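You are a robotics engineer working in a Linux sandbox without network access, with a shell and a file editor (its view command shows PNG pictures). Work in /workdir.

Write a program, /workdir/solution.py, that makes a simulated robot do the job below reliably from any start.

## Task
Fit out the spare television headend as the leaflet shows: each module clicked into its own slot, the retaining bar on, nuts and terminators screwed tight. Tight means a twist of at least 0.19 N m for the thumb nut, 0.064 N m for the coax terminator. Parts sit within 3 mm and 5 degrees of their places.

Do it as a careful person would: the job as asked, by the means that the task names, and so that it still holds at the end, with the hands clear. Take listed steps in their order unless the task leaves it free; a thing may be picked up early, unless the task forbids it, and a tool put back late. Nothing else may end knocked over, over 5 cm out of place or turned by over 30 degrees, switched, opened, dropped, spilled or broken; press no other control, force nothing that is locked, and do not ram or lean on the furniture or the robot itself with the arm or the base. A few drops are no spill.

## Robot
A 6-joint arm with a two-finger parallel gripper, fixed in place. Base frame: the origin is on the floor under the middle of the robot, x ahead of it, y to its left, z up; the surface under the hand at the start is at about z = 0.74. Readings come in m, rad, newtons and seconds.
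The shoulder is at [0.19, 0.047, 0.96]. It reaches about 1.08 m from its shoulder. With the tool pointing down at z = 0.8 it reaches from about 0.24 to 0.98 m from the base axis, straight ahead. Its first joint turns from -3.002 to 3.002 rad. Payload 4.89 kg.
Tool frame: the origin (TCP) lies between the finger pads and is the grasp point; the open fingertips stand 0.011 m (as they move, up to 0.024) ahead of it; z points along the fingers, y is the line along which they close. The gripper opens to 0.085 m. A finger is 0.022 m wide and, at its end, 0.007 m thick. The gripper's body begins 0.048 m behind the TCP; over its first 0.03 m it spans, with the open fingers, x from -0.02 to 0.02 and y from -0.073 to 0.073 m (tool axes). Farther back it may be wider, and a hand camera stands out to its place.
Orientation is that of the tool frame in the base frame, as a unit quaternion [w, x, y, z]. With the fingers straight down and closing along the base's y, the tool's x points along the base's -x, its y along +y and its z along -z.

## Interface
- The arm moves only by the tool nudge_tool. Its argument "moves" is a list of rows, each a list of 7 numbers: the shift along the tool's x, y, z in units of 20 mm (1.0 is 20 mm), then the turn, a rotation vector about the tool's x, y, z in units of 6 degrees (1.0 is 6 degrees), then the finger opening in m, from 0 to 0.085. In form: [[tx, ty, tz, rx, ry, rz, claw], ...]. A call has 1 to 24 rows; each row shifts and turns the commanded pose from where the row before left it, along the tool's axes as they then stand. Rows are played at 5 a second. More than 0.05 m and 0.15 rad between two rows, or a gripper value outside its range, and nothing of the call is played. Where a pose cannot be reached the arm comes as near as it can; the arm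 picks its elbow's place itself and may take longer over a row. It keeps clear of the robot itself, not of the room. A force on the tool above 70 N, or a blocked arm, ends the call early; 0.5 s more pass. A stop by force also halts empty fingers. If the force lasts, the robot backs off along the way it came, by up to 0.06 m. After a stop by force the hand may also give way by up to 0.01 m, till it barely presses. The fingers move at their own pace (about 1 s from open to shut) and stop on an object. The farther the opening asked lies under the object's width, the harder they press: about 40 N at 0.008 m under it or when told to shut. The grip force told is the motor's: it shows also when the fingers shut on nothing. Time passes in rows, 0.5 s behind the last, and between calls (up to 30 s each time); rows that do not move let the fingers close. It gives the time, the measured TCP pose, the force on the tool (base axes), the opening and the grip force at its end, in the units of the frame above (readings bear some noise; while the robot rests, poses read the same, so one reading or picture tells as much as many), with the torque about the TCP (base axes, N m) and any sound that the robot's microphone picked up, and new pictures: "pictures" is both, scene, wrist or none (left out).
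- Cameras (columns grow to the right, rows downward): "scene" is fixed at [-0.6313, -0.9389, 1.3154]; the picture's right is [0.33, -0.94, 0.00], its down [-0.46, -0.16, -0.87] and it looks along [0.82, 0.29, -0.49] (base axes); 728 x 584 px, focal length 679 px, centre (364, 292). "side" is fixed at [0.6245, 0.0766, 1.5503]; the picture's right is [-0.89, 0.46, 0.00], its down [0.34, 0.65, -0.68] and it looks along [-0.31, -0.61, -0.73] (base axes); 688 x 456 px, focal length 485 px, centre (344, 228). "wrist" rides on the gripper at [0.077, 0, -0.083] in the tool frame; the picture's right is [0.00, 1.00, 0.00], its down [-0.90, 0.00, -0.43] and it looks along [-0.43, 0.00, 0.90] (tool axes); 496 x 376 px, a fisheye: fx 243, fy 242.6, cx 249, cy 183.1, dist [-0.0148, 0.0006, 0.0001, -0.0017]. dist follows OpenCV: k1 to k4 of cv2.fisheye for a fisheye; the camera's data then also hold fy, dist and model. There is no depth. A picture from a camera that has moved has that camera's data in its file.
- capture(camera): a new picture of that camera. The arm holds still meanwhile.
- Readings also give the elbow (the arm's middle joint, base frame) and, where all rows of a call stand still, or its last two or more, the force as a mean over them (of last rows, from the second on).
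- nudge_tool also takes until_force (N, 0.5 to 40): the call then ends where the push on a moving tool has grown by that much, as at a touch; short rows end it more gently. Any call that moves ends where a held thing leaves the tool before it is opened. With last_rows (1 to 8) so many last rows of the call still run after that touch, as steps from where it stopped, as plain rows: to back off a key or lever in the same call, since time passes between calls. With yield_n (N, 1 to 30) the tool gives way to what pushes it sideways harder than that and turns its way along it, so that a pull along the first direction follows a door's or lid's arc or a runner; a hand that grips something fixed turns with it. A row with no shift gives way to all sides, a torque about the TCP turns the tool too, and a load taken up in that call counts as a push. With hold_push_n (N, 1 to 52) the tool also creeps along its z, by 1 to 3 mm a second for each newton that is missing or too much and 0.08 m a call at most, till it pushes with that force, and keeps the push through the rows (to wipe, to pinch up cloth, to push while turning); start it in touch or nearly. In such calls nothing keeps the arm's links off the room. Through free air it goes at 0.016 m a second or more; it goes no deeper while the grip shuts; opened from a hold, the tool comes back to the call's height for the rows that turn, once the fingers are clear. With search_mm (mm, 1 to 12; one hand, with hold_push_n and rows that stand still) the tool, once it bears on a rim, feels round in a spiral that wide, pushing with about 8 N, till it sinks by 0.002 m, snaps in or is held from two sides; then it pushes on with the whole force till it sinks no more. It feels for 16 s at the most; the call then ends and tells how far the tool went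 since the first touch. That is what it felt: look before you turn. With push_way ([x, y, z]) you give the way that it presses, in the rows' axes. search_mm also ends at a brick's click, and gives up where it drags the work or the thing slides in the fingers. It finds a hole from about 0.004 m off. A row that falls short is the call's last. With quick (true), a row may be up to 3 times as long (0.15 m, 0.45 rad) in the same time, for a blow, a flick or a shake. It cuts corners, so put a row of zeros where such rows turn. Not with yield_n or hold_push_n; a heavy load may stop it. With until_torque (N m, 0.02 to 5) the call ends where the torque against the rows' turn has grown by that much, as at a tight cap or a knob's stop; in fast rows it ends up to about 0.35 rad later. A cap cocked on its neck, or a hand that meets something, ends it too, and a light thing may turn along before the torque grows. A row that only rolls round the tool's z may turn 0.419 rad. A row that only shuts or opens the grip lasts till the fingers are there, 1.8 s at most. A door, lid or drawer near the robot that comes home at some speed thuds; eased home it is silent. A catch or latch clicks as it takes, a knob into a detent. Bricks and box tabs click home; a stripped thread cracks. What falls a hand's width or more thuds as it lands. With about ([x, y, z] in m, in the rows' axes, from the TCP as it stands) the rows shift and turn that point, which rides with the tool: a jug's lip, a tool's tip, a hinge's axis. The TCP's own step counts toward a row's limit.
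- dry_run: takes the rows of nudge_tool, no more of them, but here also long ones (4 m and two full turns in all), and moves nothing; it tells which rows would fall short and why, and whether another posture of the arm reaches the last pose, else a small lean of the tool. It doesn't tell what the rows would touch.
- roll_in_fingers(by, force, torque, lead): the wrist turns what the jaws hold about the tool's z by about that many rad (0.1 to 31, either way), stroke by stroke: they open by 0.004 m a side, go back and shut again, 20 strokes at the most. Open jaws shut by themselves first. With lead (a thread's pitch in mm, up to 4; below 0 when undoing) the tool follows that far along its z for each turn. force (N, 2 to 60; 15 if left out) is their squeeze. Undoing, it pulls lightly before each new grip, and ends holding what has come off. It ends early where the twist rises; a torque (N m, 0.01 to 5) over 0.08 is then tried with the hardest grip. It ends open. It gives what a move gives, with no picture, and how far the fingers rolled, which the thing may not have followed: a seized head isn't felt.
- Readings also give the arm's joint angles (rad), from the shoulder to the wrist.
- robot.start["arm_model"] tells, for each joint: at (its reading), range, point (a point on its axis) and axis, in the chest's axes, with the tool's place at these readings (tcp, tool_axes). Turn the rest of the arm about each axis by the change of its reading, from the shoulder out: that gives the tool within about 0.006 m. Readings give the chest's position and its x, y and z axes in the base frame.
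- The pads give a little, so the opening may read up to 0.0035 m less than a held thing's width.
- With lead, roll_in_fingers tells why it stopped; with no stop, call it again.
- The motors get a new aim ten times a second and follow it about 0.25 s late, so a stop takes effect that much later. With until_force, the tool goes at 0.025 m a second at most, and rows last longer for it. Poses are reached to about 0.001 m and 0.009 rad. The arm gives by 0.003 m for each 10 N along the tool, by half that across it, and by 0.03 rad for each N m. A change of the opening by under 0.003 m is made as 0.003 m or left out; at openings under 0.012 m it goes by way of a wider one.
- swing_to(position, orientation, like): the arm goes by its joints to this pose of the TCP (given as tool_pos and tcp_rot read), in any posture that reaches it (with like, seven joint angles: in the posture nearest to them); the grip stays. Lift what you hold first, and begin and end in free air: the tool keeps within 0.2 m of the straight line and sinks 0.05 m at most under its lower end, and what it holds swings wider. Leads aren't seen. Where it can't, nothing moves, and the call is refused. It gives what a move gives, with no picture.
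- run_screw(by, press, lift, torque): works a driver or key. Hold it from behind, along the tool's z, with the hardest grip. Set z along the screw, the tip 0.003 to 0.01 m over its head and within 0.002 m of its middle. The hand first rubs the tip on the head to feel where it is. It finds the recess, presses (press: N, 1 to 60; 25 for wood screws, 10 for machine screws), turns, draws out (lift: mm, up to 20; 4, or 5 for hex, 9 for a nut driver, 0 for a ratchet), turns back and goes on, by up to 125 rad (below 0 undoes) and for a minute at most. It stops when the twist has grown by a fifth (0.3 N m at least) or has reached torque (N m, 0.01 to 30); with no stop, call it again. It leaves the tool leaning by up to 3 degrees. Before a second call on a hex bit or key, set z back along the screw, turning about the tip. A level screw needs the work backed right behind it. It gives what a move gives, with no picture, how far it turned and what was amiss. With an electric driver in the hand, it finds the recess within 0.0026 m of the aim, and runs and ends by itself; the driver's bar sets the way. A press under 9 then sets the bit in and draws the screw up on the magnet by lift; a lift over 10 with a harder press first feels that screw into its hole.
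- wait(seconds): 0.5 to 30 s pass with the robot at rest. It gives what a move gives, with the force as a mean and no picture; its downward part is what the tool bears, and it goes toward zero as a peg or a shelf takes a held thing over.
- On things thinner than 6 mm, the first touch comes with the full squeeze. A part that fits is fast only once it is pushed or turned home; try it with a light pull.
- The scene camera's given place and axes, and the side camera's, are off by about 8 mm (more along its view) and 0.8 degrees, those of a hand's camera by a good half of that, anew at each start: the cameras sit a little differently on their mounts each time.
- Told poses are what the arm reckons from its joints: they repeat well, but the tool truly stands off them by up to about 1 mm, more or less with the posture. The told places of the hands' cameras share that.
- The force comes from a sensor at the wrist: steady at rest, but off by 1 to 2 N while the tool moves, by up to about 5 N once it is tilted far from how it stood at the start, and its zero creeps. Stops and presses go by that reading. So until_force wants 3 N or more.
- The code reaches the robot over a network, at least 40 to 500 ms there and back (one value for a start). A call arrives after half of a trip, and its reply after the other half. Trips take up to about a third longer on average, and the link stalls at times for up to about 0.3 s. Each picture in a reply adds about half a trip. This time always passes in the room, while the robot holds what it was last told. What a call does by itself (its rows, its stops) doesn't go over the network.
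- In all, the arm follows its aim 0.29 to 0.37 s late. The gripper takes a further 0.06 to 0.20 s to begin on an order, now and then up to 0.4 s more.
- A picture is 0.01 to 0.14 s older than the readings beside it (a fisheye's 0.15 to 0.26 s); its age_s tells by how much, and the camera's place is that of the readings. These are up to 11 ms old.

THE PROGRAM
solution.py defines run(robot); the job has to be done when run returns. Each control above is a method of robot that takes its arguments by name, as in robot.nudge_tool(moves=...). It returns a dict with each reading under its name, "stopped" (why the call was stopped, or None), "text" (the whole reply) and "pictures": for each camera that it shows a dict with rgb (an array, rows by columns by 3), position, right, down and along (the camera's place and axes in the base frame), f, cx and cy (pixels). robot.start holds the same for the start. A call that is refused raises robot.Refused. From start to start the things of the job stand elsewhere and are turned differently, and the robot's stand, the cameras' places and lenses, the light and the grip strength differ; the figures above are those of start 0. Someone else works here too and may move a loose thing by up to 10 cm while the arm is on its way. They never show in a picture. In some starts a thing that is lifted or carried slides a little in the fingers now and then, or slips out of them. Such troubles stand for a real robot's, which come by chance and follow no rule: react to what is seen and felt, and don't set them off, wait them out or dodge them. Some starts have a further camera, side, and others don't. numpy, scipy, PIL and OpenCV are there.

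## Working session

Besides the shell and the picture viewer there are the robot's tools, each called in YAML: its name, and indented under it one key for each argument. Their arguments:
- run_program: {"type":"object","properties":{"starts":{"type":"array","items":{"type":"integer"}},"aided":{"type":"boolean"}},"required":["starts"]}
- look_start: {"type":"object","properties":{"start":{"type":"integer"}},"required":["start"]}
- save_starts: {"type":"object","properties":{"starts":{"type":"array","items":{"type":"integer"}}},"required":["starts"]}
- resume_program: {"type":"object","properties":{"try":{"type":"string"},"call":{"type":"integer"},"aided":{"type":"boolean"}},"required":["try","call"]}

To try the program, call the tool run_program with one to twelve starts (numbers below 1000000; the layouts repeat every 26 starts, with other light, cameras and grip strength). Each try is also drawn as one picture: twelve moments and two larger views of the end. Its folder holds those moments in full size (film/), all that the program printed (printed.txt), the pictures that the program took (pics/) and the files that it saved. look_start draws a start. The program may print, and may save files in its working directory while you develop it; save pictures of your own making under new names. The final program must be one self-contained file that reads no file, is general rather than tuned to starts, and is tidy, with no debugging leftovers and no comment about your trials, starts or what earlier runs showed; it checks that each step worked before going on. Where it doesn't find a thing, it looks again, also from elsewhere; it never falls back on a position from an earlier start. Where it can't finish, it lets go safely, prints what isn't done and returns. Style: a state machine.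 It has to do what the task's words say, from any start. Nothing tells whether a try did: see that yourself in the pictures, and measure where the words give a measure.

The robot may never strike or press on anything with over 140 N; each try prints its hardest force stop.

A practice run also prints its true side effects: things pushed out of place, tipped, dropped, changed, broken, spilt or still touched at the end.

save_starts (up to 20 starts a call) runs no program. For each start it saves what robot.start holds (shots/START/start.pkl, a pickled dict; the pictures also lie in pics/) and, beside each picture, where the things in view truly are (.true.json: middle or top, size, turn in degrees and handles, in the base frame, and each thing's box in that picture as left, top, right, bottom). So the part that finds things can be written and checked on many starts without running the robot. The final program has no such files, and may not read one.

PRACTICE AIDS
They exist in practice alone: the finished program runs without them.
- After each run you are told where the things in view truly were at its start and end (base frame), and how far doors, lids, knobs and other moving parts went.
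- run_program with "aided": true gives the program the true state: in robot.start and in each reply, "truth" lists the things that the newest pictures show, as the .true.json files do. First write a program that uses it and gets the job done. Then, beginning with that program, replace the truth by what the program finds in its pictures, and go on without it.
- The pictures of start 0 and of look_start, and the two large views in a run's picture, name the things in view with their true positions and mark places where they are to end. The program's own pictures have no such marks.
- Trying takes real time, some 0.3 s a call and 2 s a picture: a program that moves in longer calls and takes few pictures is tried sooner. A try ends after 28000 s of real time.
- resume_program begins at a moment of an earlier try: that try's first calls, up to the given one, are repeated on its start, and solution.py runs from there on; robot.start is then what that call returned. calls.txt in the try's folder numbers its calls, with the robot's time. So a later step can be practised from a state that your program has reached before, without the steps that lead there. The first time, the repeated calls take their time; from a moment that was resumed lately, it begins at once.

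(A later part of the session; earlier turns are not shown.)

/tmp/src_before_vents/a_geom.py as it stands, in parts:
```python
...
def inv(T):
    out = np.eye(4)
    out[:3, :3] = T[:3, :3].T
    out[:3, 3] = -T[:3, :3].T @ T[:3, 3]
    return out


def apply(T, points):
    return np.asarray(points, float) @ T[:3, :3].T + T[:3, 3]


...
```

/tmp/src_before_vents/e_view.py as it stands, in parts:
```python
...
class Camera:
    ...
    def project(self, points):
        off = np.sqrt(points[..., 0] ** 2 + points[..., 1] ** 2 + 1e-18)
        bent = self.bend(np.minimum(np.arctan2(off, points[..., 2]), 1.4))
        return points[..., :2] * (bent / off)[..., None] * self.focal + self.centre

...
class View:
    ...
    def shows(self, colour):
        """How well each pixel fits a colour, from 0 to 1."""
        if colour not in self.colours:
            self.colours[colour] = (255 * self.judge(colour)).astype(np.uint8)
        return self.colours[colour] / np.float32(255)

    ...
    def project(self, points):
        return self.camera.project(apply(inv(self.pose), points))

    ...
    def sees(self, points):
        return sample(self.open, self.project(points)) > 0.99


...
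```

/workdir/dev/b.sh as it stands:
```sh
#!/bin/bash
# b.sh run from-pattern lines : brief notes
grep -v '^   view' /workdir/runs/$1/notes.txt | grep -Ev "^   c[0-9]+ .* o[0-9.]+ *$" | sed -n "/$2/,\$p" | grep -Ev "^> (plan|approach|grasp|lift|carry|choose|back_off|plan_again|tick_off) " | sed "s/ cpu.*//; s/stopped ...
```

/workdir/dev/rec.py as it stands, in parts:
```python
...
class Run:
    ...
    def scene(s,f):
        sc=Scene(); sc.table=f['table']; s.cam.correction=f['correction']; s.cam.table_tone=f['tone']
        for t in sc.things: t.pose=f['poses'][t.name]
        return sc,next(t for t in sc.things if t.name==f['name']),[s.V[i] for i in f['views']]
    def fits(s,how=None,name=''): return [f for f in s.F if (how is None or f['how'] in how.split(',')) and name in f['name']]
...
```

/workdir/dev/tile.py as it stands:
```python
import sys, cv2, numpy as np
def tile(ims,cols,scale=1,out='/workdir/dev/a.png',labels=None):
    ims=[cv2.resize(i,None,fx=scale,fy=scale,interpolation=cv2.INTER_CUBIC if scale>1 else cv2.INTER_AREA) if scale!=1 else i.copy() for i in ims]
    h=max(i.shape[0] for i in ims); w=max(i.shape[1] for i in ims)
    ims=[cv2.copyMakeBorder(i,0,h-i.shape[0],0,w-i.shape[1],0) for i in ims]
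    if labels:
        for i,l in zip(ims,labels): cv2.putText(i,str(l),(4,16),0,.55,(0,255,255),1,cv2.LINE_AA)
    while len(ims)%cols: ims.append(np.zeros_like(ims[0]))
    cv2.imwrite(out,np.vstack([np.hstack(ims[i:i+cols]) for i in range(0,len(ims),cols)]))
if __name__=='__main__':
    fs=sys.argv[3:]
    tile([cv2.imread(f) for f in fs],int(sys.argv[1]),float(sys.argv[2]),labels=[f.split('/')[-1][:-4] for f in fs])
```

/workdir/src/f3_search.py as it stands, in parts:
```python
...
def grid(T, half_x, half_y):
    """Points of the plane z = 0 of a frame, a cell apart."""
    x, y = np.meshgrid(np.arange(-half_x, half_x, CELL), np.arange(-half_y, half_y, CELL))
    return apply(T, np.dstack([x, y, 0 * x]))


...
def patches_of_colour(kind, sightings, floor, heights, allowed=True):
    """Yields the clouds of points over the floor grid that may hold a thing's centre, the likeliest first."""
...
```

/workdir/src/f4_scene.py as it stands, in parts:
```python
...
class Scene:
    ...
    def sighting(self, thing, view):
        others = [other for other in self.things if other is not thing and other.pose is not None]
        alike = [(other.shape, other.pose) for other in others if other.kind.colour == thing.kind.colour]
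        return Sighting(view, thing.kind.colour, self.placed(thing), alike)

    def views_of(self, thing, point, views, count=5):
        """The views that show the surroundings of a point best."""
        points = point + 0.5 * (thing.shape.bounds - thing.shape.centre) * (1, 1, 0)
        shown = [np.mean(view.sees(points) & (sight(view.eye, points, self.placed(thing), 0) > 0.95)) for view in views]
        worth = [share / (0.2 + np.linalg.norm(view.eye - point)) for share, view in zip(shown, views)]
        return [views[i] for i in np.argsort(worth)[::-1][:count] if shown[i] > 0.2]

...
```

```bash
cd /workdir/dev && export OMP_NUM_THREADS=1; cat > t_s1.py <<'EOF'
from rec import *
R=Run('020_start54'); F=[f for f in R.fits('find','rear')]
f=F[-3]; print([(x['merit'].round(2),x['views']) for x in F])
sc,t,vs=R.scene(f); t.pose=None
sc.floor=grid(sc.chassis.pose,.85,.6)
P=np.array([.528,-.102,.747]); print(apply(inv(sc.chassis.pose),P))
ims=[]
for v in vs:
    print(v.id,v.sees(P[None]),v.project(P[None]).round(),np.linalg.norm(v.eye-P).round(2))
    if v.sees(P[None])[0]:
        u=v.project(P[None])[0].astype(int); a=np.pad(v.picture,((30,30),(30,30),(0,0)))[u[1]:u[1]+60,u[0]:u[0]+60]; b=np.pad((v.shows('brass')*255).astype(np.uint8),30)[u[1]:u[1]+60,u[0]:u[0]+60]
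        ims+=[cv2.resize(a,None,fx=4,fy=4),cv2.resize(np.dstack([b]*3),None,fx=4,fy=4)]
tile(ims,4,1)
S=[sc.sighting(t,v) for v in vs]
for cloud,odds in itertools.islice(patches_of_colour(t.kind,S,sc.floor,np.array([.007,.01])),12):
    print((apply(inv(sc.chassis.pose),odds@cloud)*1e3).round(),len(cloud),len(sc.views_of(t,odds@cloud,vs)))
EOF
python t_s1.py
```

```text
[(np.float64(0.84), [1, 2, 3, 4, 5, 6, 7, 8, 9, 10, 11, 12, 13, 14, 15, 16, 17, 18, 19, 20]), (np.float64(0.41), [127, 128, 129]), (np.float64(0.4), [130, 131, 132, 133, 134, 135, 136, 137]), (np.float64(0.64), [130, 131, 132, 133, 134, 135, 136, 137]), (np.float64(0.65), [138, 139])]
[-0.452 -0.276  0.005]
130 [ True] [[244. 241.]] 0.43
131 [False] [[281. 364.]] 0.57
132 [False] [[281. 397.]] 0.67
133 [False] [[209. 432.]] 0.84
134 [False] [[293. 462.]] 1.03
135 [False] [[345. 433.]] 0.97
136 [False] [[337. 396.]] 0.73
137 [False] [[245. 342.]] 0.52
[-452. -275.    8.] 23 1
[840.  62.   8.] 26 1
[-814.  360.    9.] 18 1
[-761.   29.    9.] 35 1
[-834.  377.    8.] 21 1
[240. 125.   8.] 8 4
[756. 195.   9.] 38 3
[-753.   99.    9.] 34 2
[840.  34.   9.] 19 1
[827.  54.   9.] 46 2
[-827.   -3.    8.] 43 1
[824. 184.   9.] 46 1
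```

View /workdir/dev/a.png

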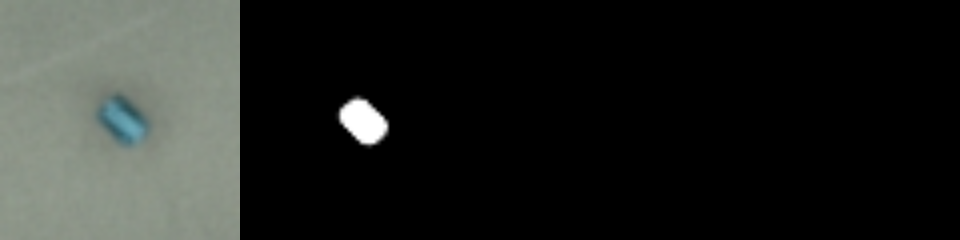

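```bash
cd /workdir && W=175 dev/b.sh 020_start62 '> inspect blank filler' 150 | grep -Ev "^  (polish|confirm|hole|level)|uf15|uf25|uf6" | sed '/inspect fan/q' | head -90
```

```text
> inspect blank filler t601
  follow blank filler 0.85 at[-157,148,11] tilt89 moved 2.2 TRUE[-1.0,-0.7,0.7]
  plan cost 1.25 stops 1 grasp 57 w72 lift 0.025
  held blank filler 0.65 at[349,-140,30] tilt93 slid[1.1,1.0,7.5][-0.0,-3.0,-0.1] TRUE[-0.6,-0.5,3.3]
> put_down blank filler t641
   c187 p[488.9,-460.3,776.7] d[0.3,0.2,0.8] F[-0.2,-0.9,-0.7] o0.072 {uf10}  
   c188 p[489.0,-460.1,766.5] d[0.4,0.4,8.6] F[-0.4,-0.6,0.0] o0.072 {uf3} STOP 
> inspect blank filler t650
  follow blank filler 0.87 at[349,-140,10] tilt89 moved 2.7 TRUE[-1.1,-0.6,1.1]
  plan cost 0.73 stops 0 grasp 51 w36 lift 0.025
  sight chassis 0.92 at[0,0,59] tilt0 moved 0.3 TRUE[-1.0,-0.8,-0.7]
  held blank filler 0.88 at[53,-1,181] tilt6 slid[-4.5,-0.0,3.1][0.1,6.1,-0.1] TRUE[-0.5,-3.7,3.3]
  sight chassis 0.95 at[0,0,59] tilt0 moved 0.6 TRUE[-1.0,-0.5,-0.7]
> insert blank filler t686
   c204 p[633.3,-169.1,935.0] d[-0.3,-0.1,6.7] F[-1.9,-0.6,-0.6] o0.0358 {uf7} STOP 
!! blank filler: it did not go into its slot
  from hand cost 0.10 stops 0 swing 0
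  sight chassis 0.93 at[0,0,59] tilt0 moved 0.3 TRUE[-0.9,-0.9,-0.7]
  held blank filler 0.99 at[57,-2,185] tilt1 slid[0.2,0.0,0.2][-0.1,-0.5,0.0] TRUE[-0.0,-2.6,3.4]
  sight chassis 0.91 at[0,0,59] tilt0 moved 0.4 TRUE[-1.0,-0.8,-0.7]
> insert blank filler t709
   c211 p[633.5,-169.2,934.9] d[-0.0,-0.2,6.6] F[-1.4,-0.8,-0.4] o0.0358 {uf7} STOP 
!! blank filler: it did not go into its slot
  from hand cost 0.10 stops 0 swing 0
  sight chassis 0.92 at[0,0,59] tilt0 moved 0.2 TRUE[-0.8,-0.9,-0.7]
  held blank filler 0.91 at[59,-2,178] tilt4 slid[-1.8,-0.0,6.1][-0.0,-3.9,0.1] TRUE[0.9,-0.2,5.1]
  sight chassis 0.93 at[0,0,59] tilt0 moved 0.6 TRUE[-1.0,-0.8,-0.7]
> insert blank filler t733
   c218 p[633.4,-174.1,935.2] d[-0.2,-0.7,1.2] F[-3.9,1.4,4.2] o0.0358 {uf7} STOP 
!! blank filler: it did not go into its slot
  from hand cost 1.03 stops 1 swing 0
  held blank filler 0.99 at[350,-139,37] tilt89 slid[0.4,0.0,0.2][-0.1,-0.3,0.0] TRUE[-1.5,3.7,0.8]
> put_down blank filler t763
   c223 p[462.5,-387.4,775.8] d[0.4,0.4,0.1] F[-2.2,-2.3,1.9] o0.0358 {uf10}  
   c224 p[462.3,-387.6,767.7] d[0.2,0.2,10.0] F[-1.6,-2.2,2.9] o0.0358 {uf3} STOP 
> inspect blank filler t773
  follow blank filler 0.64 at[348,-139,10] tilt89 moved 3.2 TRUE[-2.4,1.7,1.5]
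  find blank filler 0.80 at[345,-140,11] tilt89 moved 5.8 TRUE[-1.2,-1.4,0.3]
  plan cost 0.73 stops 0 grasp 51 w36 lift 0.025
   c237 p[470.9,-392.6,941.2] d[-77.2,14.3,41.4] F[-2.0,-2.2,2.0] o0.0259  STOP the held thing left th{'heard': 'thud'}
!! blank filler: it slipped out of the fingers
> search blank filler t810
  find blank filler 0.88 at[329,-145,12] tilt89 TRUE[-1.0,-1.0,-0.1]
> inspect blank filler t825
  follow blank filler 0.88 at[329,-145,10] tilt89 moved 2.4 TRUE[-0.9,-0.5,1.3]
  plan cost 0.73 stops 0 grasp 51 w36 lift 0.025
  sight chassis 0.93 at[0,0,59] tilt0 moved 0.3 TRUE[-0.9,-1.0,-0.8]
  held blank filler 0.87 at[52,-2,182] tilt7 slid[-4.5,-0.0,2.7][0.0,6.5,0.0] TRUE[-0.5,-3.4,2.2]
  sight chassis 0.97 at[0,0,59] tilt0 moved 0.2 TRUE[-0.8,-0.7,-0.7]
> insert blank filler t863
   c256 p[632.8,-169.0,935.7] d[-0.5,0.3,7.4] F[-1.2,-0.4,-0.1] o0.0358 {uf7} STOP 
!! blank filler: it did not go into its slot
  from hand cost 0.10 stops 0 swing 0
  sight chassis 0.92 at[0,0,59] tilt0 moved 0.2 TRUE[-0.9,-0.8,-0.7]
  held blank filler 0.91 at[57,-2,185] tilt1 slid[-0.0,-0.0,0.2][-0.0,-0.6,0.0] TRUE[0.2,-2.5,2.7]
  sight chassis 0.95 at[0,0,59] tilt0 moved 0.4 TRUE[-1.0,-1.0,-0.7]
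> insert blank filler t886
   c263 p[633.3,-167.2,935.3] d[-0.3,0.4,6.8] F[-1.3,-0.9,-1.6] o0.0358 {uf7} STOP 
!! blank filler: it did not go into its slot
  from hand cost 0.10 stops 0 swing 0
  sight chassis 0.92 at[0,0,59] tilt0 moved 0.3 TRUE[-1.0,-0.9,-0.7]
  held blank filler 0.97 at[57,-2,182] tilt1 slid[-2.7,0.0,3.3][0.0,0.4,-0.1] TRUE[0.3,-2.9,4.5]
  sight chassis 0.94 at[0,0,59] tilt0 moved 0.4 TRUE[-0.9,-0.8,-0.7]
> insert blank filler t910
   c270 p[634.9,-169.1,937.8] d[-0.7,0.1,5.0] F[-2.4,-0.9,-1.4] o0.0358 {uf7} STOP 
!! blank filler: it did not go into its slot
  from hand cost 1.32 stops 1 swing 0
  held blank filler 0.99 at[351,-138,39] tilt91 slid[2.4,0.0,0.5][-0.0,-1.9,-0.0] TRUE[-3.7,0.5,0.6]
> put_down blank filler t939
   c275 p[422.2,-435.4,775.3] d[1.7,-0.7,0.7] F[-3.6,-3.7,2.7] o0.0358 {uf10}  
   c276 p[422.2,-435.5,767.4] d[1.7,-0.8,10.8] F[-3.9,-3.9,3.0] o0.0358 {uf3} STOP 
> inspect blank filler t948
  follow blank filler 0.84 at[350,-141,10] tilt89 moved 3.9 TRUE[-0.1,-1.1,1.5]
  plan cost 0.79 stops 0 grasp 51 w36 lift 0.025
   c289 p[428.0,-433.9,842.6] d[-108.4,-3.4,-26.5] F[-3.5,-3.5,1.8] o0.0259  STOP the held thing left th
!! blank filler: it slipped out of the fingers
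> search blank filler t983
  find blank filler 0.81 at[351,-156,12] tilt89 TRUE[-1.0,-0.7,-0.1]
> inspect blank filler t998
  follow blank filler 0.87 at[351,-156,11] tilt90 moved 1.9 TRUE[-0.4,-1.0,1.0]
  plan cost 0.77 stops 0 grasp 51 w36 lift 0.025
  sight chassis 0.95 at[0,0,59] tilt0 moved 0.3 TRUE[-0.9,-1.0,-0.8]
  held blank filler 0.80 at[51,-3,181] tilt5 slid[-3.5,0.3,5.2][-0.2,5.1,-0.0] TRUE[-0.2,-1.4,3.8]
  sight chassis 0.95 at[0,0,59] tilt0 moved 0.4 TRUE[-1.0,-0.7,-0.7]
> insert blank filler t1034
   c308 p[633.1,-171.5,930.1] d[-0.2,0.3,0.5] F[-3.2,-1.3,-1.6] o0.0358 {uf7}  
   c309 p[633.0,-172.6,872.5] d[-0.3,-0.8,2.9] F[-6.2,-0.6,8.7] o0.0358 {uf20}  
> press blank filler t1052
  press 0.4 snap
> inspect fan module t1062
```

```bash
cd /workdir && for s in 52:blank 53:orange 60:green 61:white 61:blank; do echo == $s; W=150 dev/b.sh 020_start${s%:*} "> inspect ${s#*:}" 150 | grep -E "held|sight|^!!|uf7|plan cost|from hand|press [0-9-]" | sed '/press/q' | head -24; done
```

```text
== 52:blank
  plan cost 1.32 stops 1 grasp 23 w72 lift 0.025
  held blank filler 0.57 at[28,-219,36] tilt89 slid[1.9,0.8,1.0][0.0,-0.1,-0.3] TRUE[-1.5,0.0,-0.0]
  plan cost 0.85 stops 0 grasp 17 w36 lift 0.025
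  sight chassis 1.00 at[0,0,59] tilt0 moved 0.2 TRUE[-1.5,0.2,-1.0]
  held blank filler 0.63 at[55,-1,184] tilt0 slid[-0.6,-1.0,1.8][0.3,0.1,-0.0] TRUE[-0.9,0.4,1.0]
  sight chassis 0.86 at[0,0,59] tilt0 moved 0.4 TRUE[-1.5,0.1,-1.0]
   c217 p[289.6,-675.9,924.2] d[-0.0,-0.7,0.1] F[0.7,0.6,-2.1] o0.036 {uf7}  
!! blank filler: it did not go into its slot
  from hand cost 0.24 stops 0 swing 0
  sight chassis 1.00 at[0,0,59] tilt0 moved 0.3 TRUE[-1.4,0.2,-1.0]
  held blank filler 0.62 at[56,-3,188] tilt2 slid[0.9,-0.2,-1.2][-0.0,-1.8,0.0] TRUE[-1.4,-0.3,0.3]
  sight chassis 0.86 at[0,0,59] tilt0 moved 0.3 TRUE[-1.6,0.1,-1.0]
   c226 p[290.5,-674.0,925.1] d[-0.2,0.1,1.2] F[2.3,3.2,-0.9] o0.036 {uf7}  
  press 0.1 snap
== 53:orange
  plan cost 0.10 stops 0 grasp 34 w36 lift 0.050
  held orange card 0.66 at[-99,-1,180] tilt2 slid[-1.8,0.6,0.5][-0.2,1.7,-0.1] TRUE[-1.6,-0.1,1.3]
  sight chassis 0.93 at[0,0,59] tilt0 moved 0.5 TRUE[-1.3,-0.4,-0.7]
   c76 p[448.7,-516.9,928.4] d[-0.1,0.1,4.2] F[-0.2,-0.4,-1.2] o0.036 {uf7} STOP 
!! orange card: it did not go into its slot
  from hand cost 0.04 stops 0 swing 0
  held orange card 0.66 at[-98,-2,182] tilt0 slid[-0.3,0.3,0.2][-0.1,0.4,0.0] TRUE[-1.0,0.3,0.5]
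  sight chassis 0.89 at[0,0,59] tilt0 moved 0.4 TRUE[-1.1,-0.5,-0.7]
   c82 p[447.8,-517.1,929.0] d[-0.8,-0.6,4.6] F[1.4,-0.6,0.7] o0.036 {uf7} STOP 
!! orange card: it did not go into its slot
  from hand cost 0.04 stops 0 swing 0
  held orange card 0.62 at[-99,-3,182] tilt1 slid[1.1,0.2,-0.1][0.1,-1.5,0.1] TRUE[-1.6,-0.0,0.3]
  sight chassis 0.87 at[0,0,59] tilt0 moved 0.5 TRUE[-1.2,-0.3,-0.7]
   c88 p[446.4,-518.8,925.2] d[-0.2,-0.4,0.9] F[1.7,0.2,-1.0] o0.036 {uf7}  
  press -0.0 snap
== 60:green
  plan cost 0.07 stops 0 grasp 0 w36 lift 0.050
  held green card 0.68 at[-22,-2,180] tilt1 slid[-1.4,0.1,0.6][0.1,1.3,-0.1] TRUE[0.8,0.8,0.5]
  sight chassis 0.97 at[0,0,59] tilt0 moved 0.5 TRUE[1.0,0.9,-0.9]
   c137 p[681.9,369.2,928.7] d[0.3,0.1,4.8] F[0.7,-0.5,-1.1] o0.036 {uf7} STOP 
!! green card: it did not go into its slot
  from hand cost 0.04 stops 0 swing 0
  held green card 0.61 at[-21,-1,183] tilt1 slid[1.7,0.0,-0.7][-0.1,-1.5,0.0] TRUE[0.4,1.3,-0.6]
  sight chassis 0.93 at[0,0,59] tilt0 moved 0.4 TRUE[0.8,1.1,-0.9]
   c143 p[681.9,370.7,924.4] d[0.1,0.1,1.2] F[1.2,-0.0,-1.7] o0.036 {uf7}  
  press 0.2 snap
== 61:white
  plan cost 0.53 stops 0 grasp 17 w36 lift 0.050
  sight chassis 0.94 at[0,0,59] tilt0 moved 0.5 TRUE[0.6,0.6,-0.7]
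  held white card 0.84 at[-48,-2,180] tilt2 slid[1.4,0.0,0.3][-0.1,-1.9,0.0] TRUE[1.2,0.6,0.1]
  sight chassis 1.00 at[0,0,59] tilt0 moved 0.3 TRUE[0.6,0.4,-0.7]
   c118 p[581.8,282.0,928.5] d[-0.1,-0.6,4.4] F[-1.6,-1.3,0.3] o0.0358 {uf7} STOP 
!! white card: it did not go into its slot
  from hand cost 0.18 stops 0 swing 0
  sight chassis 0.95 at[0,0,59] tilt0 moved 0.4 TRUE[0.5,0.6,-0.7]
  held white card 0.76 at[-48,-2,181] tilt1 slid[-0.6,0.0,0.8][0.0,0.4,-0.1] TRUE[0.8,-0.3,-0.1]
  sight chassis 1.00 at[0,0,59] tilt0 moved 0.4 TRUE[0.7,0.4,-0.7]
   c125 p[581.7,281.1,924.2] d[-0.1,-0.5,-0.1] F[-1.8,0.4,1.3] o0.0358 {uf7}  
  press 0.1 snap
== 61:blank
  plan cost 1.19 stops 0 grasp 18 w36 lift 0.025
  sight chassis 1.00 at[0,0,59] tilt0 moved 0.4 TRUE[0.7,0.4,-0.7]
  held blank filler 0.60 at[58,-2,185] tilt1 slid[1.4,0.2,-1.0][-0.4,-1.0,0.3] TRUE[0.8,-0.5,0.1]
  sight chassis 1.00 at[0,-1,59] tilt0 moved 0.7 TRUE[1.0,0.4,-0.7]
   c208 p[582.7,178.0,924.6] d[0.9,0.5,4.1] F[-3.6,-0.4,1.4] o0.0358 {uf7} STOP 
!! blank filler: it did not go into its slot
  from hand cost 0.26 stops 0 swing 0
  sight chassis 1.00 at[0,0,59] tilt0 moved 0.2 TRUE[0.6,0.4,-0.7]
  held blank filler 0.58 at[57,-1,186] tilt0 slid[0.2,-0.2,-0.3][-0.0,-0.3,-0.0] TRUE[0.8,-0.6,0.2]
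  sight chassis 1.00 at[0,0,59] tilt0 moved 0.4 TRUE[0.8,0.4,-0.7]
   c215 p[582.1,178.1,925.6] d[0.4,0.3,5.1] F[-2.3,-0.7,1.9] o0.0358 {uf7} STOP 
!! blank filler: it did not go into its slot
  from hand cost 0.26 stops 0 swing 0
  sight chassis 0.95 at[0,0,59] tilt0 moved 0.3 TRUE[0.7,0.4,-0.7]
  held blank filler 0.61 at[57,-2,184] tilt1 slid[2.5,0.3,1.7][0.0,-0.4,-0.3] TRUE[1.5,-0.5,0.8]
   c222 p[582.5,177.2,929.0] d[0.2,0.7,5.4] F[-2.5,-1.1,1.7] o0.0358 {uf7} STOP 
!! blank filler: it did not go into its slot
  from hand cost 1.26 stops 1 swing 0
  held blank filler 0.67 at[589,37,41] tilt87 slid[1.7,-1.2,2.2][0.3,-1.3,-0.1] TRUE[-0.0,0.7,2.2]
  plan cost 0.81 stops 0 grasp 17 w36 lift 0.025
  sight chassis 1.00 at[0,0,59] tilt0 moved 0.3 TRUE[0.7,0.4,-0.7]
  held blank filler 0.63 at[55,-3,185] tilt1 slid[0.7,0.5,1.0][-0.4,-1.4,0.3] TRUE[1.2,-0.2,-0.0]
  sight chassis 0.87 at[-1,0,59] tilt0 moved 0.9 TRUE[0.9,-0.2,-0.7]
   c245 p[582.3,177.9,924.6] d[0.3,-0.0,0.2] F[-2.3,-0.8,2.2] o0.0358 {uf7}  
```

```bash
cd /workdir; ls; wc -l src/*; ls dev | head -100; ls -d runs/* tries/* 2>/dev/null | tail -5
```

```text
dev
pics
runs
shots
solution.py
src
start0
      0 src/__pycache__
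    161 src/a_geom.py
    157 src/b_shape.py
    100 src/c_models.py
    120 src/d_space.py
    156 src/e_view.py
    108 src/f1_edges.py
    112 src/f2_kinds.py
    118 src/f3_search.py
    346 src/f4_scene.py
    177 src/g_arm.py
    163 src/h_plan.py
      6 src/head.txt
    503 src/i_job.py
     42 src/tracing.py
   2269 total
__pycache__
a.png
b.png
b.sh
ba.py
basic.py
build.py
c3.py
cal.pkl
cfg.json
ch_par.pkl
col.pkl
col.py
data.py
devsol.py
e2.py
easel.py
f0.png
f1.png
f10.png
f11.png
f16.png
f2.png
f22.png
f24.png
f4.png
f5.png
f7.png
f9.png
gt.pkl
gt.py
held.py
heldset.py
lay.py
m_ch.py
m_mod.py
m_scene_0.png
m_scene_18.png
m_scene_9.png
m_side_0.png
m_side_18.png
m_side_9.png
m_wrist_0.png
m_wrist_18.png
m_wrist_9.png
mont.py
n.sh
o1
o2
pos3.pkl
rec.py
show.py
sol_015.py
sub.py
survey.py
t1.py
t2.py
t3.py
t4.py
t5.py
t6.py
t7.py
t_bay.py
t_col.py
t_dbg.py
t_dbg2.py
t_find.py
t_h6.py
t_h6r.py
t_h7.py
t_held.py
t_held2.py
t_held3.py
t_held4.py
t_held5.py
t_kin.py
t_map.py
t_nut.py
t_plan.py
t_s1.py
t_stand.py
t_twin.py
t_vent.py
tile.py
truth.py
vis0.py
why.py
runs/020_start58
runs/020_start59
runs/020_start60
runs/020_start61
runs/020_start62wc: src/__pycache__: Is a directory
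```

```bash
cd /workdir; cat src/i_job.py
```

```text
from g_arm import *  # BUILD-DROP

# --------------------------------------------------------------------------------------------
# The job, as a state machine: each state is a method that returns the next one
# --------------------------------------------------------------------------------------------
PATIENCE = 12  # setbacks that are borne for one part
SQUEEZE = 0.010  # the fingers are asked to close by this much more than a part's width
SURVEY = [(-0.42, -0.18), (-0.42, 0.12), (-0.14, 0.15), (0.14, 0.15), (0.42, 0.12), (0.42, -0.18), (0.14, -0.2), (-0.14, -0.2)]
CLOSE_UPS = [(-0.1, (0.5, 0, -1), 0), (-0.08, (0, 0, -1), 90), (0, (0, 0.55, -1), 90),  # where along the chassis, which way, and the roll
             (0.12, (0, 0.3, -1), 90), (0.1, (-0.5, 0, -1), 180), (0.1, (0, -0.1, -1), -90)]
RETRIES = [(0, 0), (0, 0), (1.5, 0), (0, 0), (-1.5, 0), (0, 2), (0, 0), (0, -2), (3, 0), (-3, 0)]  # mm, along and across the chassis


class Job:
    def __init__(self, robot):
        self.robot = robot
        self.arm, self.scene = Arm(robot), Scene()
        self.pilot = Pilot(self.arm, self.scene)
        self.part = self.scene.chassis  # the thing in work
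        self.views = []  # the newest views of it
        self.last_seen = None  # where to look for it first, once it is lost
        self.move = None
        self.held = None  # its pose in the tool's frame, while it is in the fingers
        self.target = None  # the tool's pose that puts it in its place
        self.refuge = None  # the pose to which the hand backs off after a setback
        self.tries = 0
        self.rechecked = set()  # what has been measured anew since the last step or setback
        self.to_go = 0.0  # how far a cap has still to be screwed down

    def run(self):
        state = self.find_chassis
        while state is not None:
            trace_state(self, state)  # BUILD-DROP
            try:
                state = state()
            except (Setback, self.robot.Refused) as trouble:
                state = self.after(trouble)

    # ---- finding the things ----

    def find_chassis(self):
        scene, pilot, chassis = self.scene, self.pilot, self.scene.chassis
        floor = grid(shift(z=scene.table), 1.1, 1.1)
        floor = floor[:, floor[0, :, 0] > -0.4]
        views = [self.arm.look()]
        self.arm.camera.balance(views)
        chassis.pose = None
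        bearing = np.arctan2(self.arm.tool[1, 3], self.arm.tool[0, 3])
        for turn in np.radians([0, 40, -40, 80, -80, 120, -120]):
            for cloud, odds in itertools.islice(patches_of_colour(chassis.kind, [Sighting(views[-1], "red frame")], floor, 0.06), 2):
                near = pilot.look_round(odds @ cloud, 0.4, 3)
                fit = scene.find(chassis, near, floor)
                if fit.merit > 0.5:
                    chassis.pose, self.views = fit.pose, near
                    return self.survey
            views += pilot.look_at(apply(rot_z(bearing + turn), (0.65, 0, scene.table)), 0.5)
            self.arm.camera.balance(views)
        raise Setback("the chassis is not in sight")

    def look_over_table(self):
        scene = self.scene
        return [view for xy in SURVEY for view in self.pilot.look_at(apply(scene.chassis.pose, (*xy, 0)), 0.42)]

    def survey(self):
        scene, chassis = self.scene, self.scene.chassis
        views = self.views + self.look_over_table()
        self.arm.camera.balance(views)
        scene.square_up(views, mount_spread=(1, 1, 1, 0.2, 0.2, 0.2))
        if not scene.calibrate(views, 1):
            raise Setback("the chassis does not fit its pictures")
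        scene.map_table(views)
        for x, way, roll in CLOSE_UPS:
            views += self.pilot.look_at(apply(chassis.pose, (x, 0, PLATE * MM)), 0.22, chassis.pose[:3, :3] @ way, yaw_of(chassis.pose) + roll * DEG)
        self.views = views
        return self.feel_height

    def feel_height(self):
        """Touches the chassis's plate, since the pictures leave its height in doubt."""
        arm, scene = self.arm, self.scene
        over = scene.chassis.pose @ shift(0.135, 0.012, PLATE * MM + finger_reach(0) + 0.07)
        self.refuge = self.pilot.reach(*self.handiest([over @ rot_z(turn) @ DOWN for turn in (np.pi / 2, -np.pi / 2)]), opening=0.0)
        if not (arm.line(shift(z=-0.06) @ self.refuge, step=0.005, until_force=5) and arm.touch(shift(z=-0.082) @ self.refuge, 3)):
            raise Setback("its plate is not at the height that the pictures show")
        scene.table = arm.tool[2, 3] - finger_reach(0) - PLATE * MM
        arm.line(self.refuge)
        self.refuge = None
        if not scene.calibrate(self.views, 0.01):
            raise Setback("the chassis does not fit its pictures")
        return self.take_stock

    def take_stock(self):
        scene, views = self.scene, self.views
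        scene.seek(scene.module_stand, views, scene.floor, 0.4)
        if scene.seek(scene.card_stand, views, scene.floor, 0.35):
            above = self.pilot.look_round(scene.card_stand.centre + 0.05 * UP, 0.26, 3)
            scene.find_cards(above)
            views = views + above
        for part in scene.parts:
            if part.pose is None:
                scene.seek(part, views, scene.floor)
        scene.map_clutter(views)
        return self.choose

    def find_stand_again(self):
        """A card is not where it stood, so the stand may have been moved with all its cards."""
        scene, stand = self.scene, self.scene.card_stand
        self.rechecked.add(stand)
        views = self.pilot.look_round(self.last_seen if stand.pose is None else stand.centre + 0.05 * UP, 0.33, 3)
        before = {card: card.pose for card in scene.parts if scene.in_stand(card)}
        for card in before:
            card.pose = None
        if scene.seek(stand, views, grid(shift(*self.last_seen[:2], scene.table), 0.25, 0.25), 0.35):
            scene.find_cards(views)
        for card, T in before.items():
            card.pose = T if card.pose is None else card.pose
        return self.inspect

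    def choose(self):
        self.part = next((part for part in self.scene.parts if not part.done), None)
        self.last_seen, self.tries, self.rechecked = None, 0, set()
        if self.part is None:
            self.part = self.scene.chassis
            return self.review
        return self.search if self.part.pose is None else self.inspect

    def search(self):
        """Looks for the part where it was lost, and then all over the table."""
        scene, part = self.scene, self.part
        part.pose = None
        if self.last_seen is not None:
            spot = np.r_[self.last_seen[:2], scene.table]
            views = self.pilot.look_round(spot + 0.05 * UP, 0.28, 3)
            scene.refresh(spot, views, part)
            if scene.seek_near(part, views, spot):
                return self.inspect
        views = self.look_over_table()
        scene.refresh(None, views, part)
        if scene.seek(part, views, scene.floor) or scene.seek(part, views, scene.floor, tossed=True):
            return self.inspect
        self.last_seen = self.scene.seat(part)[:3, 3] if self.last_seen is None else self.last_seen + scene.rng.normal(size=3) * 0.1
        raise Setback("it is not in sight")

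    def inspect(self):
        """Measures the part from close by."""
        scene, part = self.scene, self.part
        self.last_seen = part.centre
        self.views = self.pilot.look_round(part.centre, max(0.18, 1.6 * part.shape.radius), 2, part)
        in_stand = scene.in_stand(part)
        found = scene.follow(part, self.views)
        moved = np.linalg.norm(part.centre - self.last_seen)
        if in_stand and (moved > 0.008 or not found) and scene.card_stand not in self.rechecked:
            return self.find_stand_again
        if not found:
            return self.search
        if moved > 0.02:
            scene.refresh(self.last_seen, self.views, part)
            raise Setback("it is not where it was")
        if part.kind.round:
            axis = part.pose[:3, 2]
            for way in (-1, 1) * int(abs(axis[2]) < 0.7):
                self.views += self.pilot.look_at(part.centre, 0.17, way * axis - 0.9 * UP, subject=part)
            if not scene.orient(part, self.views):
                raise Setback("its ends are not in sight")
        scene.polish(part, self.views)
        return self.plan

    # ---- picking up and carrying ----

    def plan(self):
        part = self.part
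        if self.scene.is_placed(part):
            return self.press if part.is_module else self.take_to_screw if part.thread else self.tick_off
        self.move = Planner(self.scene, self.arm.kin, part).from_rest()
        return self.drag if self.move is None else self.approach

    def drag(self):
        """Draws a part that the hand cannot grip a little way over the table, under the tips of the shut fingers."""
        arm, found = self.arm, Planner(self.scene, self.arm.kin, self.part).drag()
        if found is not None:
            tool, way = found
            self.refuge = self.pilot.reach(shift(z=0.04) @ tool, opening=0.0)
            if arm.touch(shift(z=-0.006) @ tool, 3):
                arm.line(shift(*way) @ arm.tool, step=0.003, hold_push_n=6, push_way=arm.down())
                self.part.pose, self.refuge = shift(*way) @ self.part.pose, shift(z=0.04) @ arm.tool
        raise Setback("the hand could not get at it")

    def approach(self):
        """Goes to the part and makes sure that it is still there."""
        part, move = self.part, self.move
        self.pilot.reach(move.tool @ shift(z=-STAND_OFF), opening=move.grasp.gape)
        held, view = inv(move.tool) @ part.pose, self.arm.look()
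        if not self.scene.confirm(part, view):
            raise Setback("it is not where it was")
        self.scene.polish(part, [*self.views, view])
        self.move = move._replace(tool=part.pose @ inv(held))
        return self.grasp

    def grasp(self):
        arm, move = self.arm, self.move
        self.refuge = arm.aim
        arm.line(move.tool @ shift(z=-0.045))
        if not arm.line(move.tool, step=0.004, until_force=6, still=2):
            if self.scene.in_stand(self.part):  # its handle may be at the other end
                self.part.pose = self.part.pose @ rot_z(np.pi)
            raise Setback("the fingers met something")
        miss = inv(arm.tool) @ move.tool
        arm.grip(move.grasp.width - SQUEEZE)
        if not -4.5 * MM < arm.opening - move.grasp.width < 2.5 * MM:
            arm.grip(move.grasp.gape)
            raise Setback("the fingers did not close on it")
        self.hold(pose(miss[:3, 3] * (1, 0, 1), rotvec_of(miss) * (0, 1, 0)) @ move.cock @ inv(move.tool) @ self.part.pose)
        return self.lift

    def hold(self, held):
        self.held, self.part.pose = held, None
        self.arm.held_width, self.pilot.load = self.arm.opening, load_of(self.part, held)

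    def forget_load(self):
        self.held = self.arm.held_width = self.pilot.load = None

    def release(self):
        """Opens the fingers and draws them back."""
        arm = self.arm
        self.part.pose = arm.tool @ self.held
        self.forget_load()
        arm.grip(self.move.grasp.gape)
        self.refuge = arm.aim @ shift(z=-STAND_OFF)
        if not arm.line(self.refuge, step=0.008):
            raise Setback("the hand was stopped on leaving it")
        self.refuge = None

    def lift(self):
        arm, start = self.arm, self.arm.aim
        self.refuge = None
        if not arm.line(shift(z=self.move.lift) @ start, step=0.005, until_force=15):
            arm.touch(start, 5)
            self.release()
            raise Setback("it is caught on something")
        return self.carry

    def goal(self):
        return self.scene.chassis.pose @ self.move.target if self.move.to_seat else self.move.target

    def over_goal(self):
        """The tool's pose that holds the part clear over the place where it is to go."""
        sunk = self.scene.table - apply(self.goal(), self.part.shape.corners)[:, 2].min()
        return shift(z=self.part.hover if self.move.to_seat else LIFT + sunk) @ self.goal() @ inv(self.held)

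    def carry(self):
        """Takes the part over its place, and measures it in the fingers."""
        arm, part, move = self.arm, self.part, self.move
        over = self.over_goal()
        if move.to_seat and over[2, 2] > -0.95:  # a leaning hand's load hides what is under it
            back = -unit(over[:3, 0] * (1, 1, 0))
            if self.pilot.travel((shift(*(far * back + 0.02 * UP)) @ over for far in (0.13, 0.09)), pictures="wrist") is not None:
                if self.sight_chassis(arm.look()) is None:
                    return self.find_chassis_again
        self.refuge = self.pilot.reach(over, pictures="wrist")
        view = arm.look()
        expected = self.held
        self.hold(self.scene.in_fingers(part, view, expected))
        if gap(self.held, expected)[1] > 10 * DEG and not part.kind.round or move.to_seat and not part.kind.fit_for_seat(self.held):
            raise Setback("it has swung in the fingers")
        if not move.to_seat:
            self.target = move.target @ inv(self.held)
            return self.put_down
        chassis = self.sight_chassis(view)
        if chassis is None:
            return self.find_chassis_again
        along, across = RETRIES[self.tries % len(RETRIES)]
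        self.target = chassis @ shift(along * MM, across * MM) @ move.target @ inv(self.held)
        self.tries += 1
        return self.insert if part.is_module else self.start_thread if part.thread else self.lay_bar

    def sight_chassis(self, view):
        T = self.scene.sight_chassis(view, [(self.part.shape, view.tool @ self.held)])
        return self.scene.chassis.pose if T is None and self.scene.chassis in self.rechecked else T

    def find_chassis_again(self):
        scene, chassis = self.scene, self.scene.chassis
        self.refuge = None
        views = self.pilot.look_round(chassis.centre, 0.33, 3)
        if not scene.follow(chassis, views):
            raise Setback("the chassis is not in sight")
        scene.square_up(views)
        scene.polish(chassis, views)
        scene.put_chassis(chassis.pose)
        self.rechecked.add(chassis)
        return self.plan_again

    def plan_again(self):
        """Finds a way on for the part in the fingers; after many tries it is put down to be taken anew."""
        set_down = self.tries > 0 and self.tries % 3 == 0 or self.part.setbacks % 5 == 4
        self.move = Planner(self.scene, self.arm.kin, self.part).from_hand(self.move.grasp, self.held, set_down) or self.move
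        return self.carry

    def height(self):
        """How far the held part stands over its target."""
        return (self.arm.tool @ self.held)[2, 3] - (self.target @ self.held)[2, 3]

    def lower(self, height, force):
        """Goes down until the part is this far over its target. Tells whether it got there untouched."""
        return self.arm.line(shift(z=height) @ self.target, step=0.004, until_force=force, still=2)

    def put_down(self):
        if self.lower(0.006, 10):
            self.arm.touch(shift(z=-0.012) @ self.target, 3)
        self.release()
        self.part.moves += 1
        if self.part.moves % 4 == 0:
            raise Setback("it has been taken anew many times")
        return self.inspect

    # ---- modules ----

    def insert(self):
        """Eases the module into the mouth of its slot, and pushes it down its guides as far as the fingers have room."""
        arm, space = self.arm, self.pilot.space()
        depth = next((h for h in (0.002, 0.007) if space.room(shift(z=h) @ self.target, arm.opening) > 0), LET_GO)
        arm.line(shift(z=self.part.hover) @ self.target)
        arm.heard = ""
        if self.lower(0.082, 6) and not arm.touch(shift(z=0.062) @ self.target, 7):
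            self.lower(depth, 20)
        if self.height() > 0.025:
            raise Setback("it did not go into its slot")
        rise = self.height()
        self.release()
        self.part.pose = shift(z=rise) @ self.scene.seat(self.part)
        return self.press

    def press(self):
        """Pushes a module home with the tips of the shut fingers."""
        arm, part, seat = self.arm, self.part, self.scene.seat(self.part)
        home = seat @ shift(0, HANDLE_Y * MM, HANDLE_TOP * MM + finger_reach(0))
        rise = part.pose[2, 3] - seat[2, 3] + 0.015
        self.refuge = self.pilot.reach(*self.handiest([home @ shift(z=rise) @ rot_z(k * np.pi / 2) @ DOWN for k in range(4)]), opening=0.0)
        for force in (25, 38):
            if arm.line(shift(z=-rise - 0.022) @ self.refuge, step=0.003, until_force=force, still=2):
                raise Setback("it is not in its slot")
            height = arm.tool[2, 3] - home[2, 3]
            note(f"  press {height * 1e3:.1f} {arm.heard}")  # BUILD-DROP
            arm.line(self.refuge)
            if "snap" in arm.heard and height < 2 * MM:
                return self.tick_off
        if height > 0.8 * MM:
            raise Setback("it did not click home")
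        return self.tick_off

    def handiest(self, goals):
        """Those of the goals that the arm can take, the nearest first."""
        solved = [(self.arm.kin.solve(T), T) for T in goals]
        return [T for _, T in sorted(((np.abs(q - self.arm.q).max(), T) for q, T in solved if q is not None), key=lambda pair: pair[0])]

    # ---- the bar ----

    def feel_for_hole(self):
        self.arm.play([], still=6, hold_push_n=8, search_mm=4, push_way=self.arm.down())

    def lay_bar(self):
        arm = self.arm
        arm.line(shift(z=self.part.hover) @ self.target)
        for _ in range(3):
            arm.touch(shift(z=-0.004) @ self.target, 4)
            if self.height() < 0.008:
                self.release()
                return self.inspect
            self.feel_for_hole()
            self.target = shift(z=-self.height()) @ arm.tool
        raise Setback("it did not go over the studs")

    # ---- nuts and terminators ----

    def start_thread(self):
        """Sets the cap on its stud or port."""
        arm, part = self.arm, self.part
        length = part.thread.top * MM - part.seat[2, 3]
        arm.line(shift(z=part.hover) @ self.target)
        if not arm.touch(self.target, 3):
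            raise Setback("it met no thread")
        if self.height() > length - 1.5 * MM:
            self.feel_for_hole()
        note(f"  on thread {self.height() * 1e3:.1f} of {length * 1e3:.1f}")  # BUILD-DROP
        if self.height() > length + 1 * MM or np.linalg.norm((arm.tool - self.target)[:2, 3]) > 5 * MM:
            raise Setback("it did not find its thread")
        return self.catch_thread

    def catch_thread(self):
        """Turns the cap back and forth under a light push, without letting go. Its thread has caught if a light pull does not lift it."""
        arm = self.arm
        back = np.clip(-0.5 - arm.q[5], -3.2, 0)
        for turn in back, min(3.2, 2.8 - arm.q[5] - back):
            axis = shift(*apply(arm.tool @ self.held, self.part.shape.centre))
            turns = np.linspace(0, turn, int(abs(turn) / 0.14) + 2)[1:]
            arm.play([axis @ rot_z(-angle) @ inv(axis) @ arm.tool for angle in turns], hold_push_n=6)
        self.to_go = self.height()
        if not arm.touch(shift(z=0.012) @ arm.tool, 3):
            raise Setback("its thread did not catch")
        note(f"  caught {self.to_go * 1e3:.1f} {self.height() * 1e3:.1f}")  # BUILD-DROP
        arm.line(shift(z=self.to_go - self.height()) @ arm.tool)
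        return self.screw

    def take_to_screw(self):
        """Takes hold of a cap that sits on its thread already."""
        arm, part, grasp = self.arm, self.part, self.part.kind.grasps[0]
        seat = self.scene.seat(part)
        there = shift(*(part.centre - apply(seat, part.shape.centre))) @ seat
        over = self.handiest([shift(z=0.03) @ there @ turn @ grasp.tool for turn in part.kind.turns])
        self.refuge = self.pilot.reach(*over, opening=grasp.gape)
        self.move = Move(grasp, None, None, 0, part.seat, True)
        if not arm.line(shift(z=-0.03) @ self.refuge, step=0.004, until_force=6, still=2):
            raise Setback("the fingers met something")
        self.held = inv(arm.tool) @ there
        self.target = seat @ inv(self.held)
        self.to_go = self.height()
        return self.screw

    def screw(self):
        """Rolls the cap down its thread until the twist rises, which has to be near the thread's end."""
        arm, part = self.arm, self.part
        self.forget_load()
        part.pose = self.scene.seat(part)
        self.refuge = shift(z=0.04) @ arm.tool
        while self.to_go > -0.005:
            self.to_go -= arm.roll(part.thread) / (2 * np.pi) * part.thread.pitch * MM
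            note(f"  screw {self.to_go * 1e3:.1f} hand {(arm.tool - self.target)[2, 3] * 1e3:.1f} off {((arm.tool - self.target)[:2, 3] * 1e3).round(1)} tilt {np.arccos(-arm.tool[2, 2]) / DEG:.1f}")  # BUILD-DROP
            if arm.stopped:
                break
            arm.line(frame((*arm.tool[:2, 3], self.target[2, 3] + max(self.to_go, 0)), arm.tool[:3, 1], -UP), still=2)
        tight = "rose to the torque" in arm.stopped
        arm.grip(self.move.grasp.gape)
        arm.line(shift(z=0.04) @ arm.tool, step=0.008)
        self.refuge = None
        if not tight or self.to_go > 0.003:
            raise Setback("it did not come tight")
        return self.tick_off

    # ---- the end of a step, and of the job ----

    def tick_off(self):
        self.part.done, self.part.pose, self.refuge = True, self.scene.seat(self.part), None
        return self.choose

    def review(self):
        """Looks at the finished headend from above, with the hand well clear of it. A part that is missing is taken up again."""
        scene = self.scene
        views = self.pilot.look_round(scene.chassis.centre + 0.04 * UP, 0.28, 3)
        scene.follow(scene.chassis, views)
        scene.put_chassis(scene.chassis.pose)
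        for part in scene.parts:
            fit = scene.refine(part, [part.pose], [scene.sighting(part, view) for view in views], (2, 2, 2, 1, 1, 1), loyalty=1)
            trace_fit("review", part, fit, views, scene)  # BUILD-DROP
            if fit.merit < 0.25 and part.setbacks < PATIENCE:
                part.done, part.setbacks = False, part.setbacks + 4
        return self.finish if all(part.done for part in scene.parts) else self.choose

    def finish(self):
        left = [part.name for part in self.scene.parts if not part.done]
        print("Not done: " + ", ".join(left) if left else "The headend is fitted out.")
        return None

    # ---- setbacks ----

    def after(self, trouble):
        part = self.part
        print(f"{part.name}: {trouble}")
        note(f"!! {part.name}: {trouble}")  # BUILD-DROP
        part.setbacks += 1
        self.rechecked = set()
        if isinstance(trouble, Dropped):
            self.last_seen = apply(self.arm.tool @ self.held, part.shape.centre)
            self.forget_load()
            self.arm.claw = min(self.move.grasp.gape, 0.085)
        return self.back_off if part.setbacks < PATIENCE + 3 else self.finish

    def back_off(self):
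        """Draws the hand back. A part that does not come along is let go where it sticks."""
        arm, part = self.arm, self.part
        refuge, self.refuge = shift(z=0.02) @ arm.aim if self.refuge is None else self.refuge, None
        if self.held is None:
            arm.line(refuge, step=0.008, until_force=25)
        elif arm.touch(refuge, 4 if part.thread else 15) and self.move.to_seat and gap(arm.tool @ self.held, self.goal())[0] < part.hover:
            self.release()
        if part.setbacks >= PATIENCE:
            return self.give_up
        if part is self.scene.chassis:
            return self.find_chassis
        if self.held is not None:
            return self.plan_again
        return self.search if part.pose is None else self.inspect

    def give_up(self):
        """Puts down what the hand holds, and leaves the hand clear."""
        if self.held is not None:
            self.move = Planner(self.scene, self.arm.kin, self.part).from_hand(self.move.grasp, self.held, True) or self.move
            self.pilot.travel([self.over_goal()], until_force=15)
            self.arm.touch(shift(z=self.scene.table - self.arm.aim[2, 3]) @ self.arm.aim, 6)
            self.release()
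        self.pilot.travel(shift(z=rise) @ self.arm.aim for rise in (0.15, 0.08, 0.04))
        return self.finish


def run(robot):
    Job(robot).run()
```

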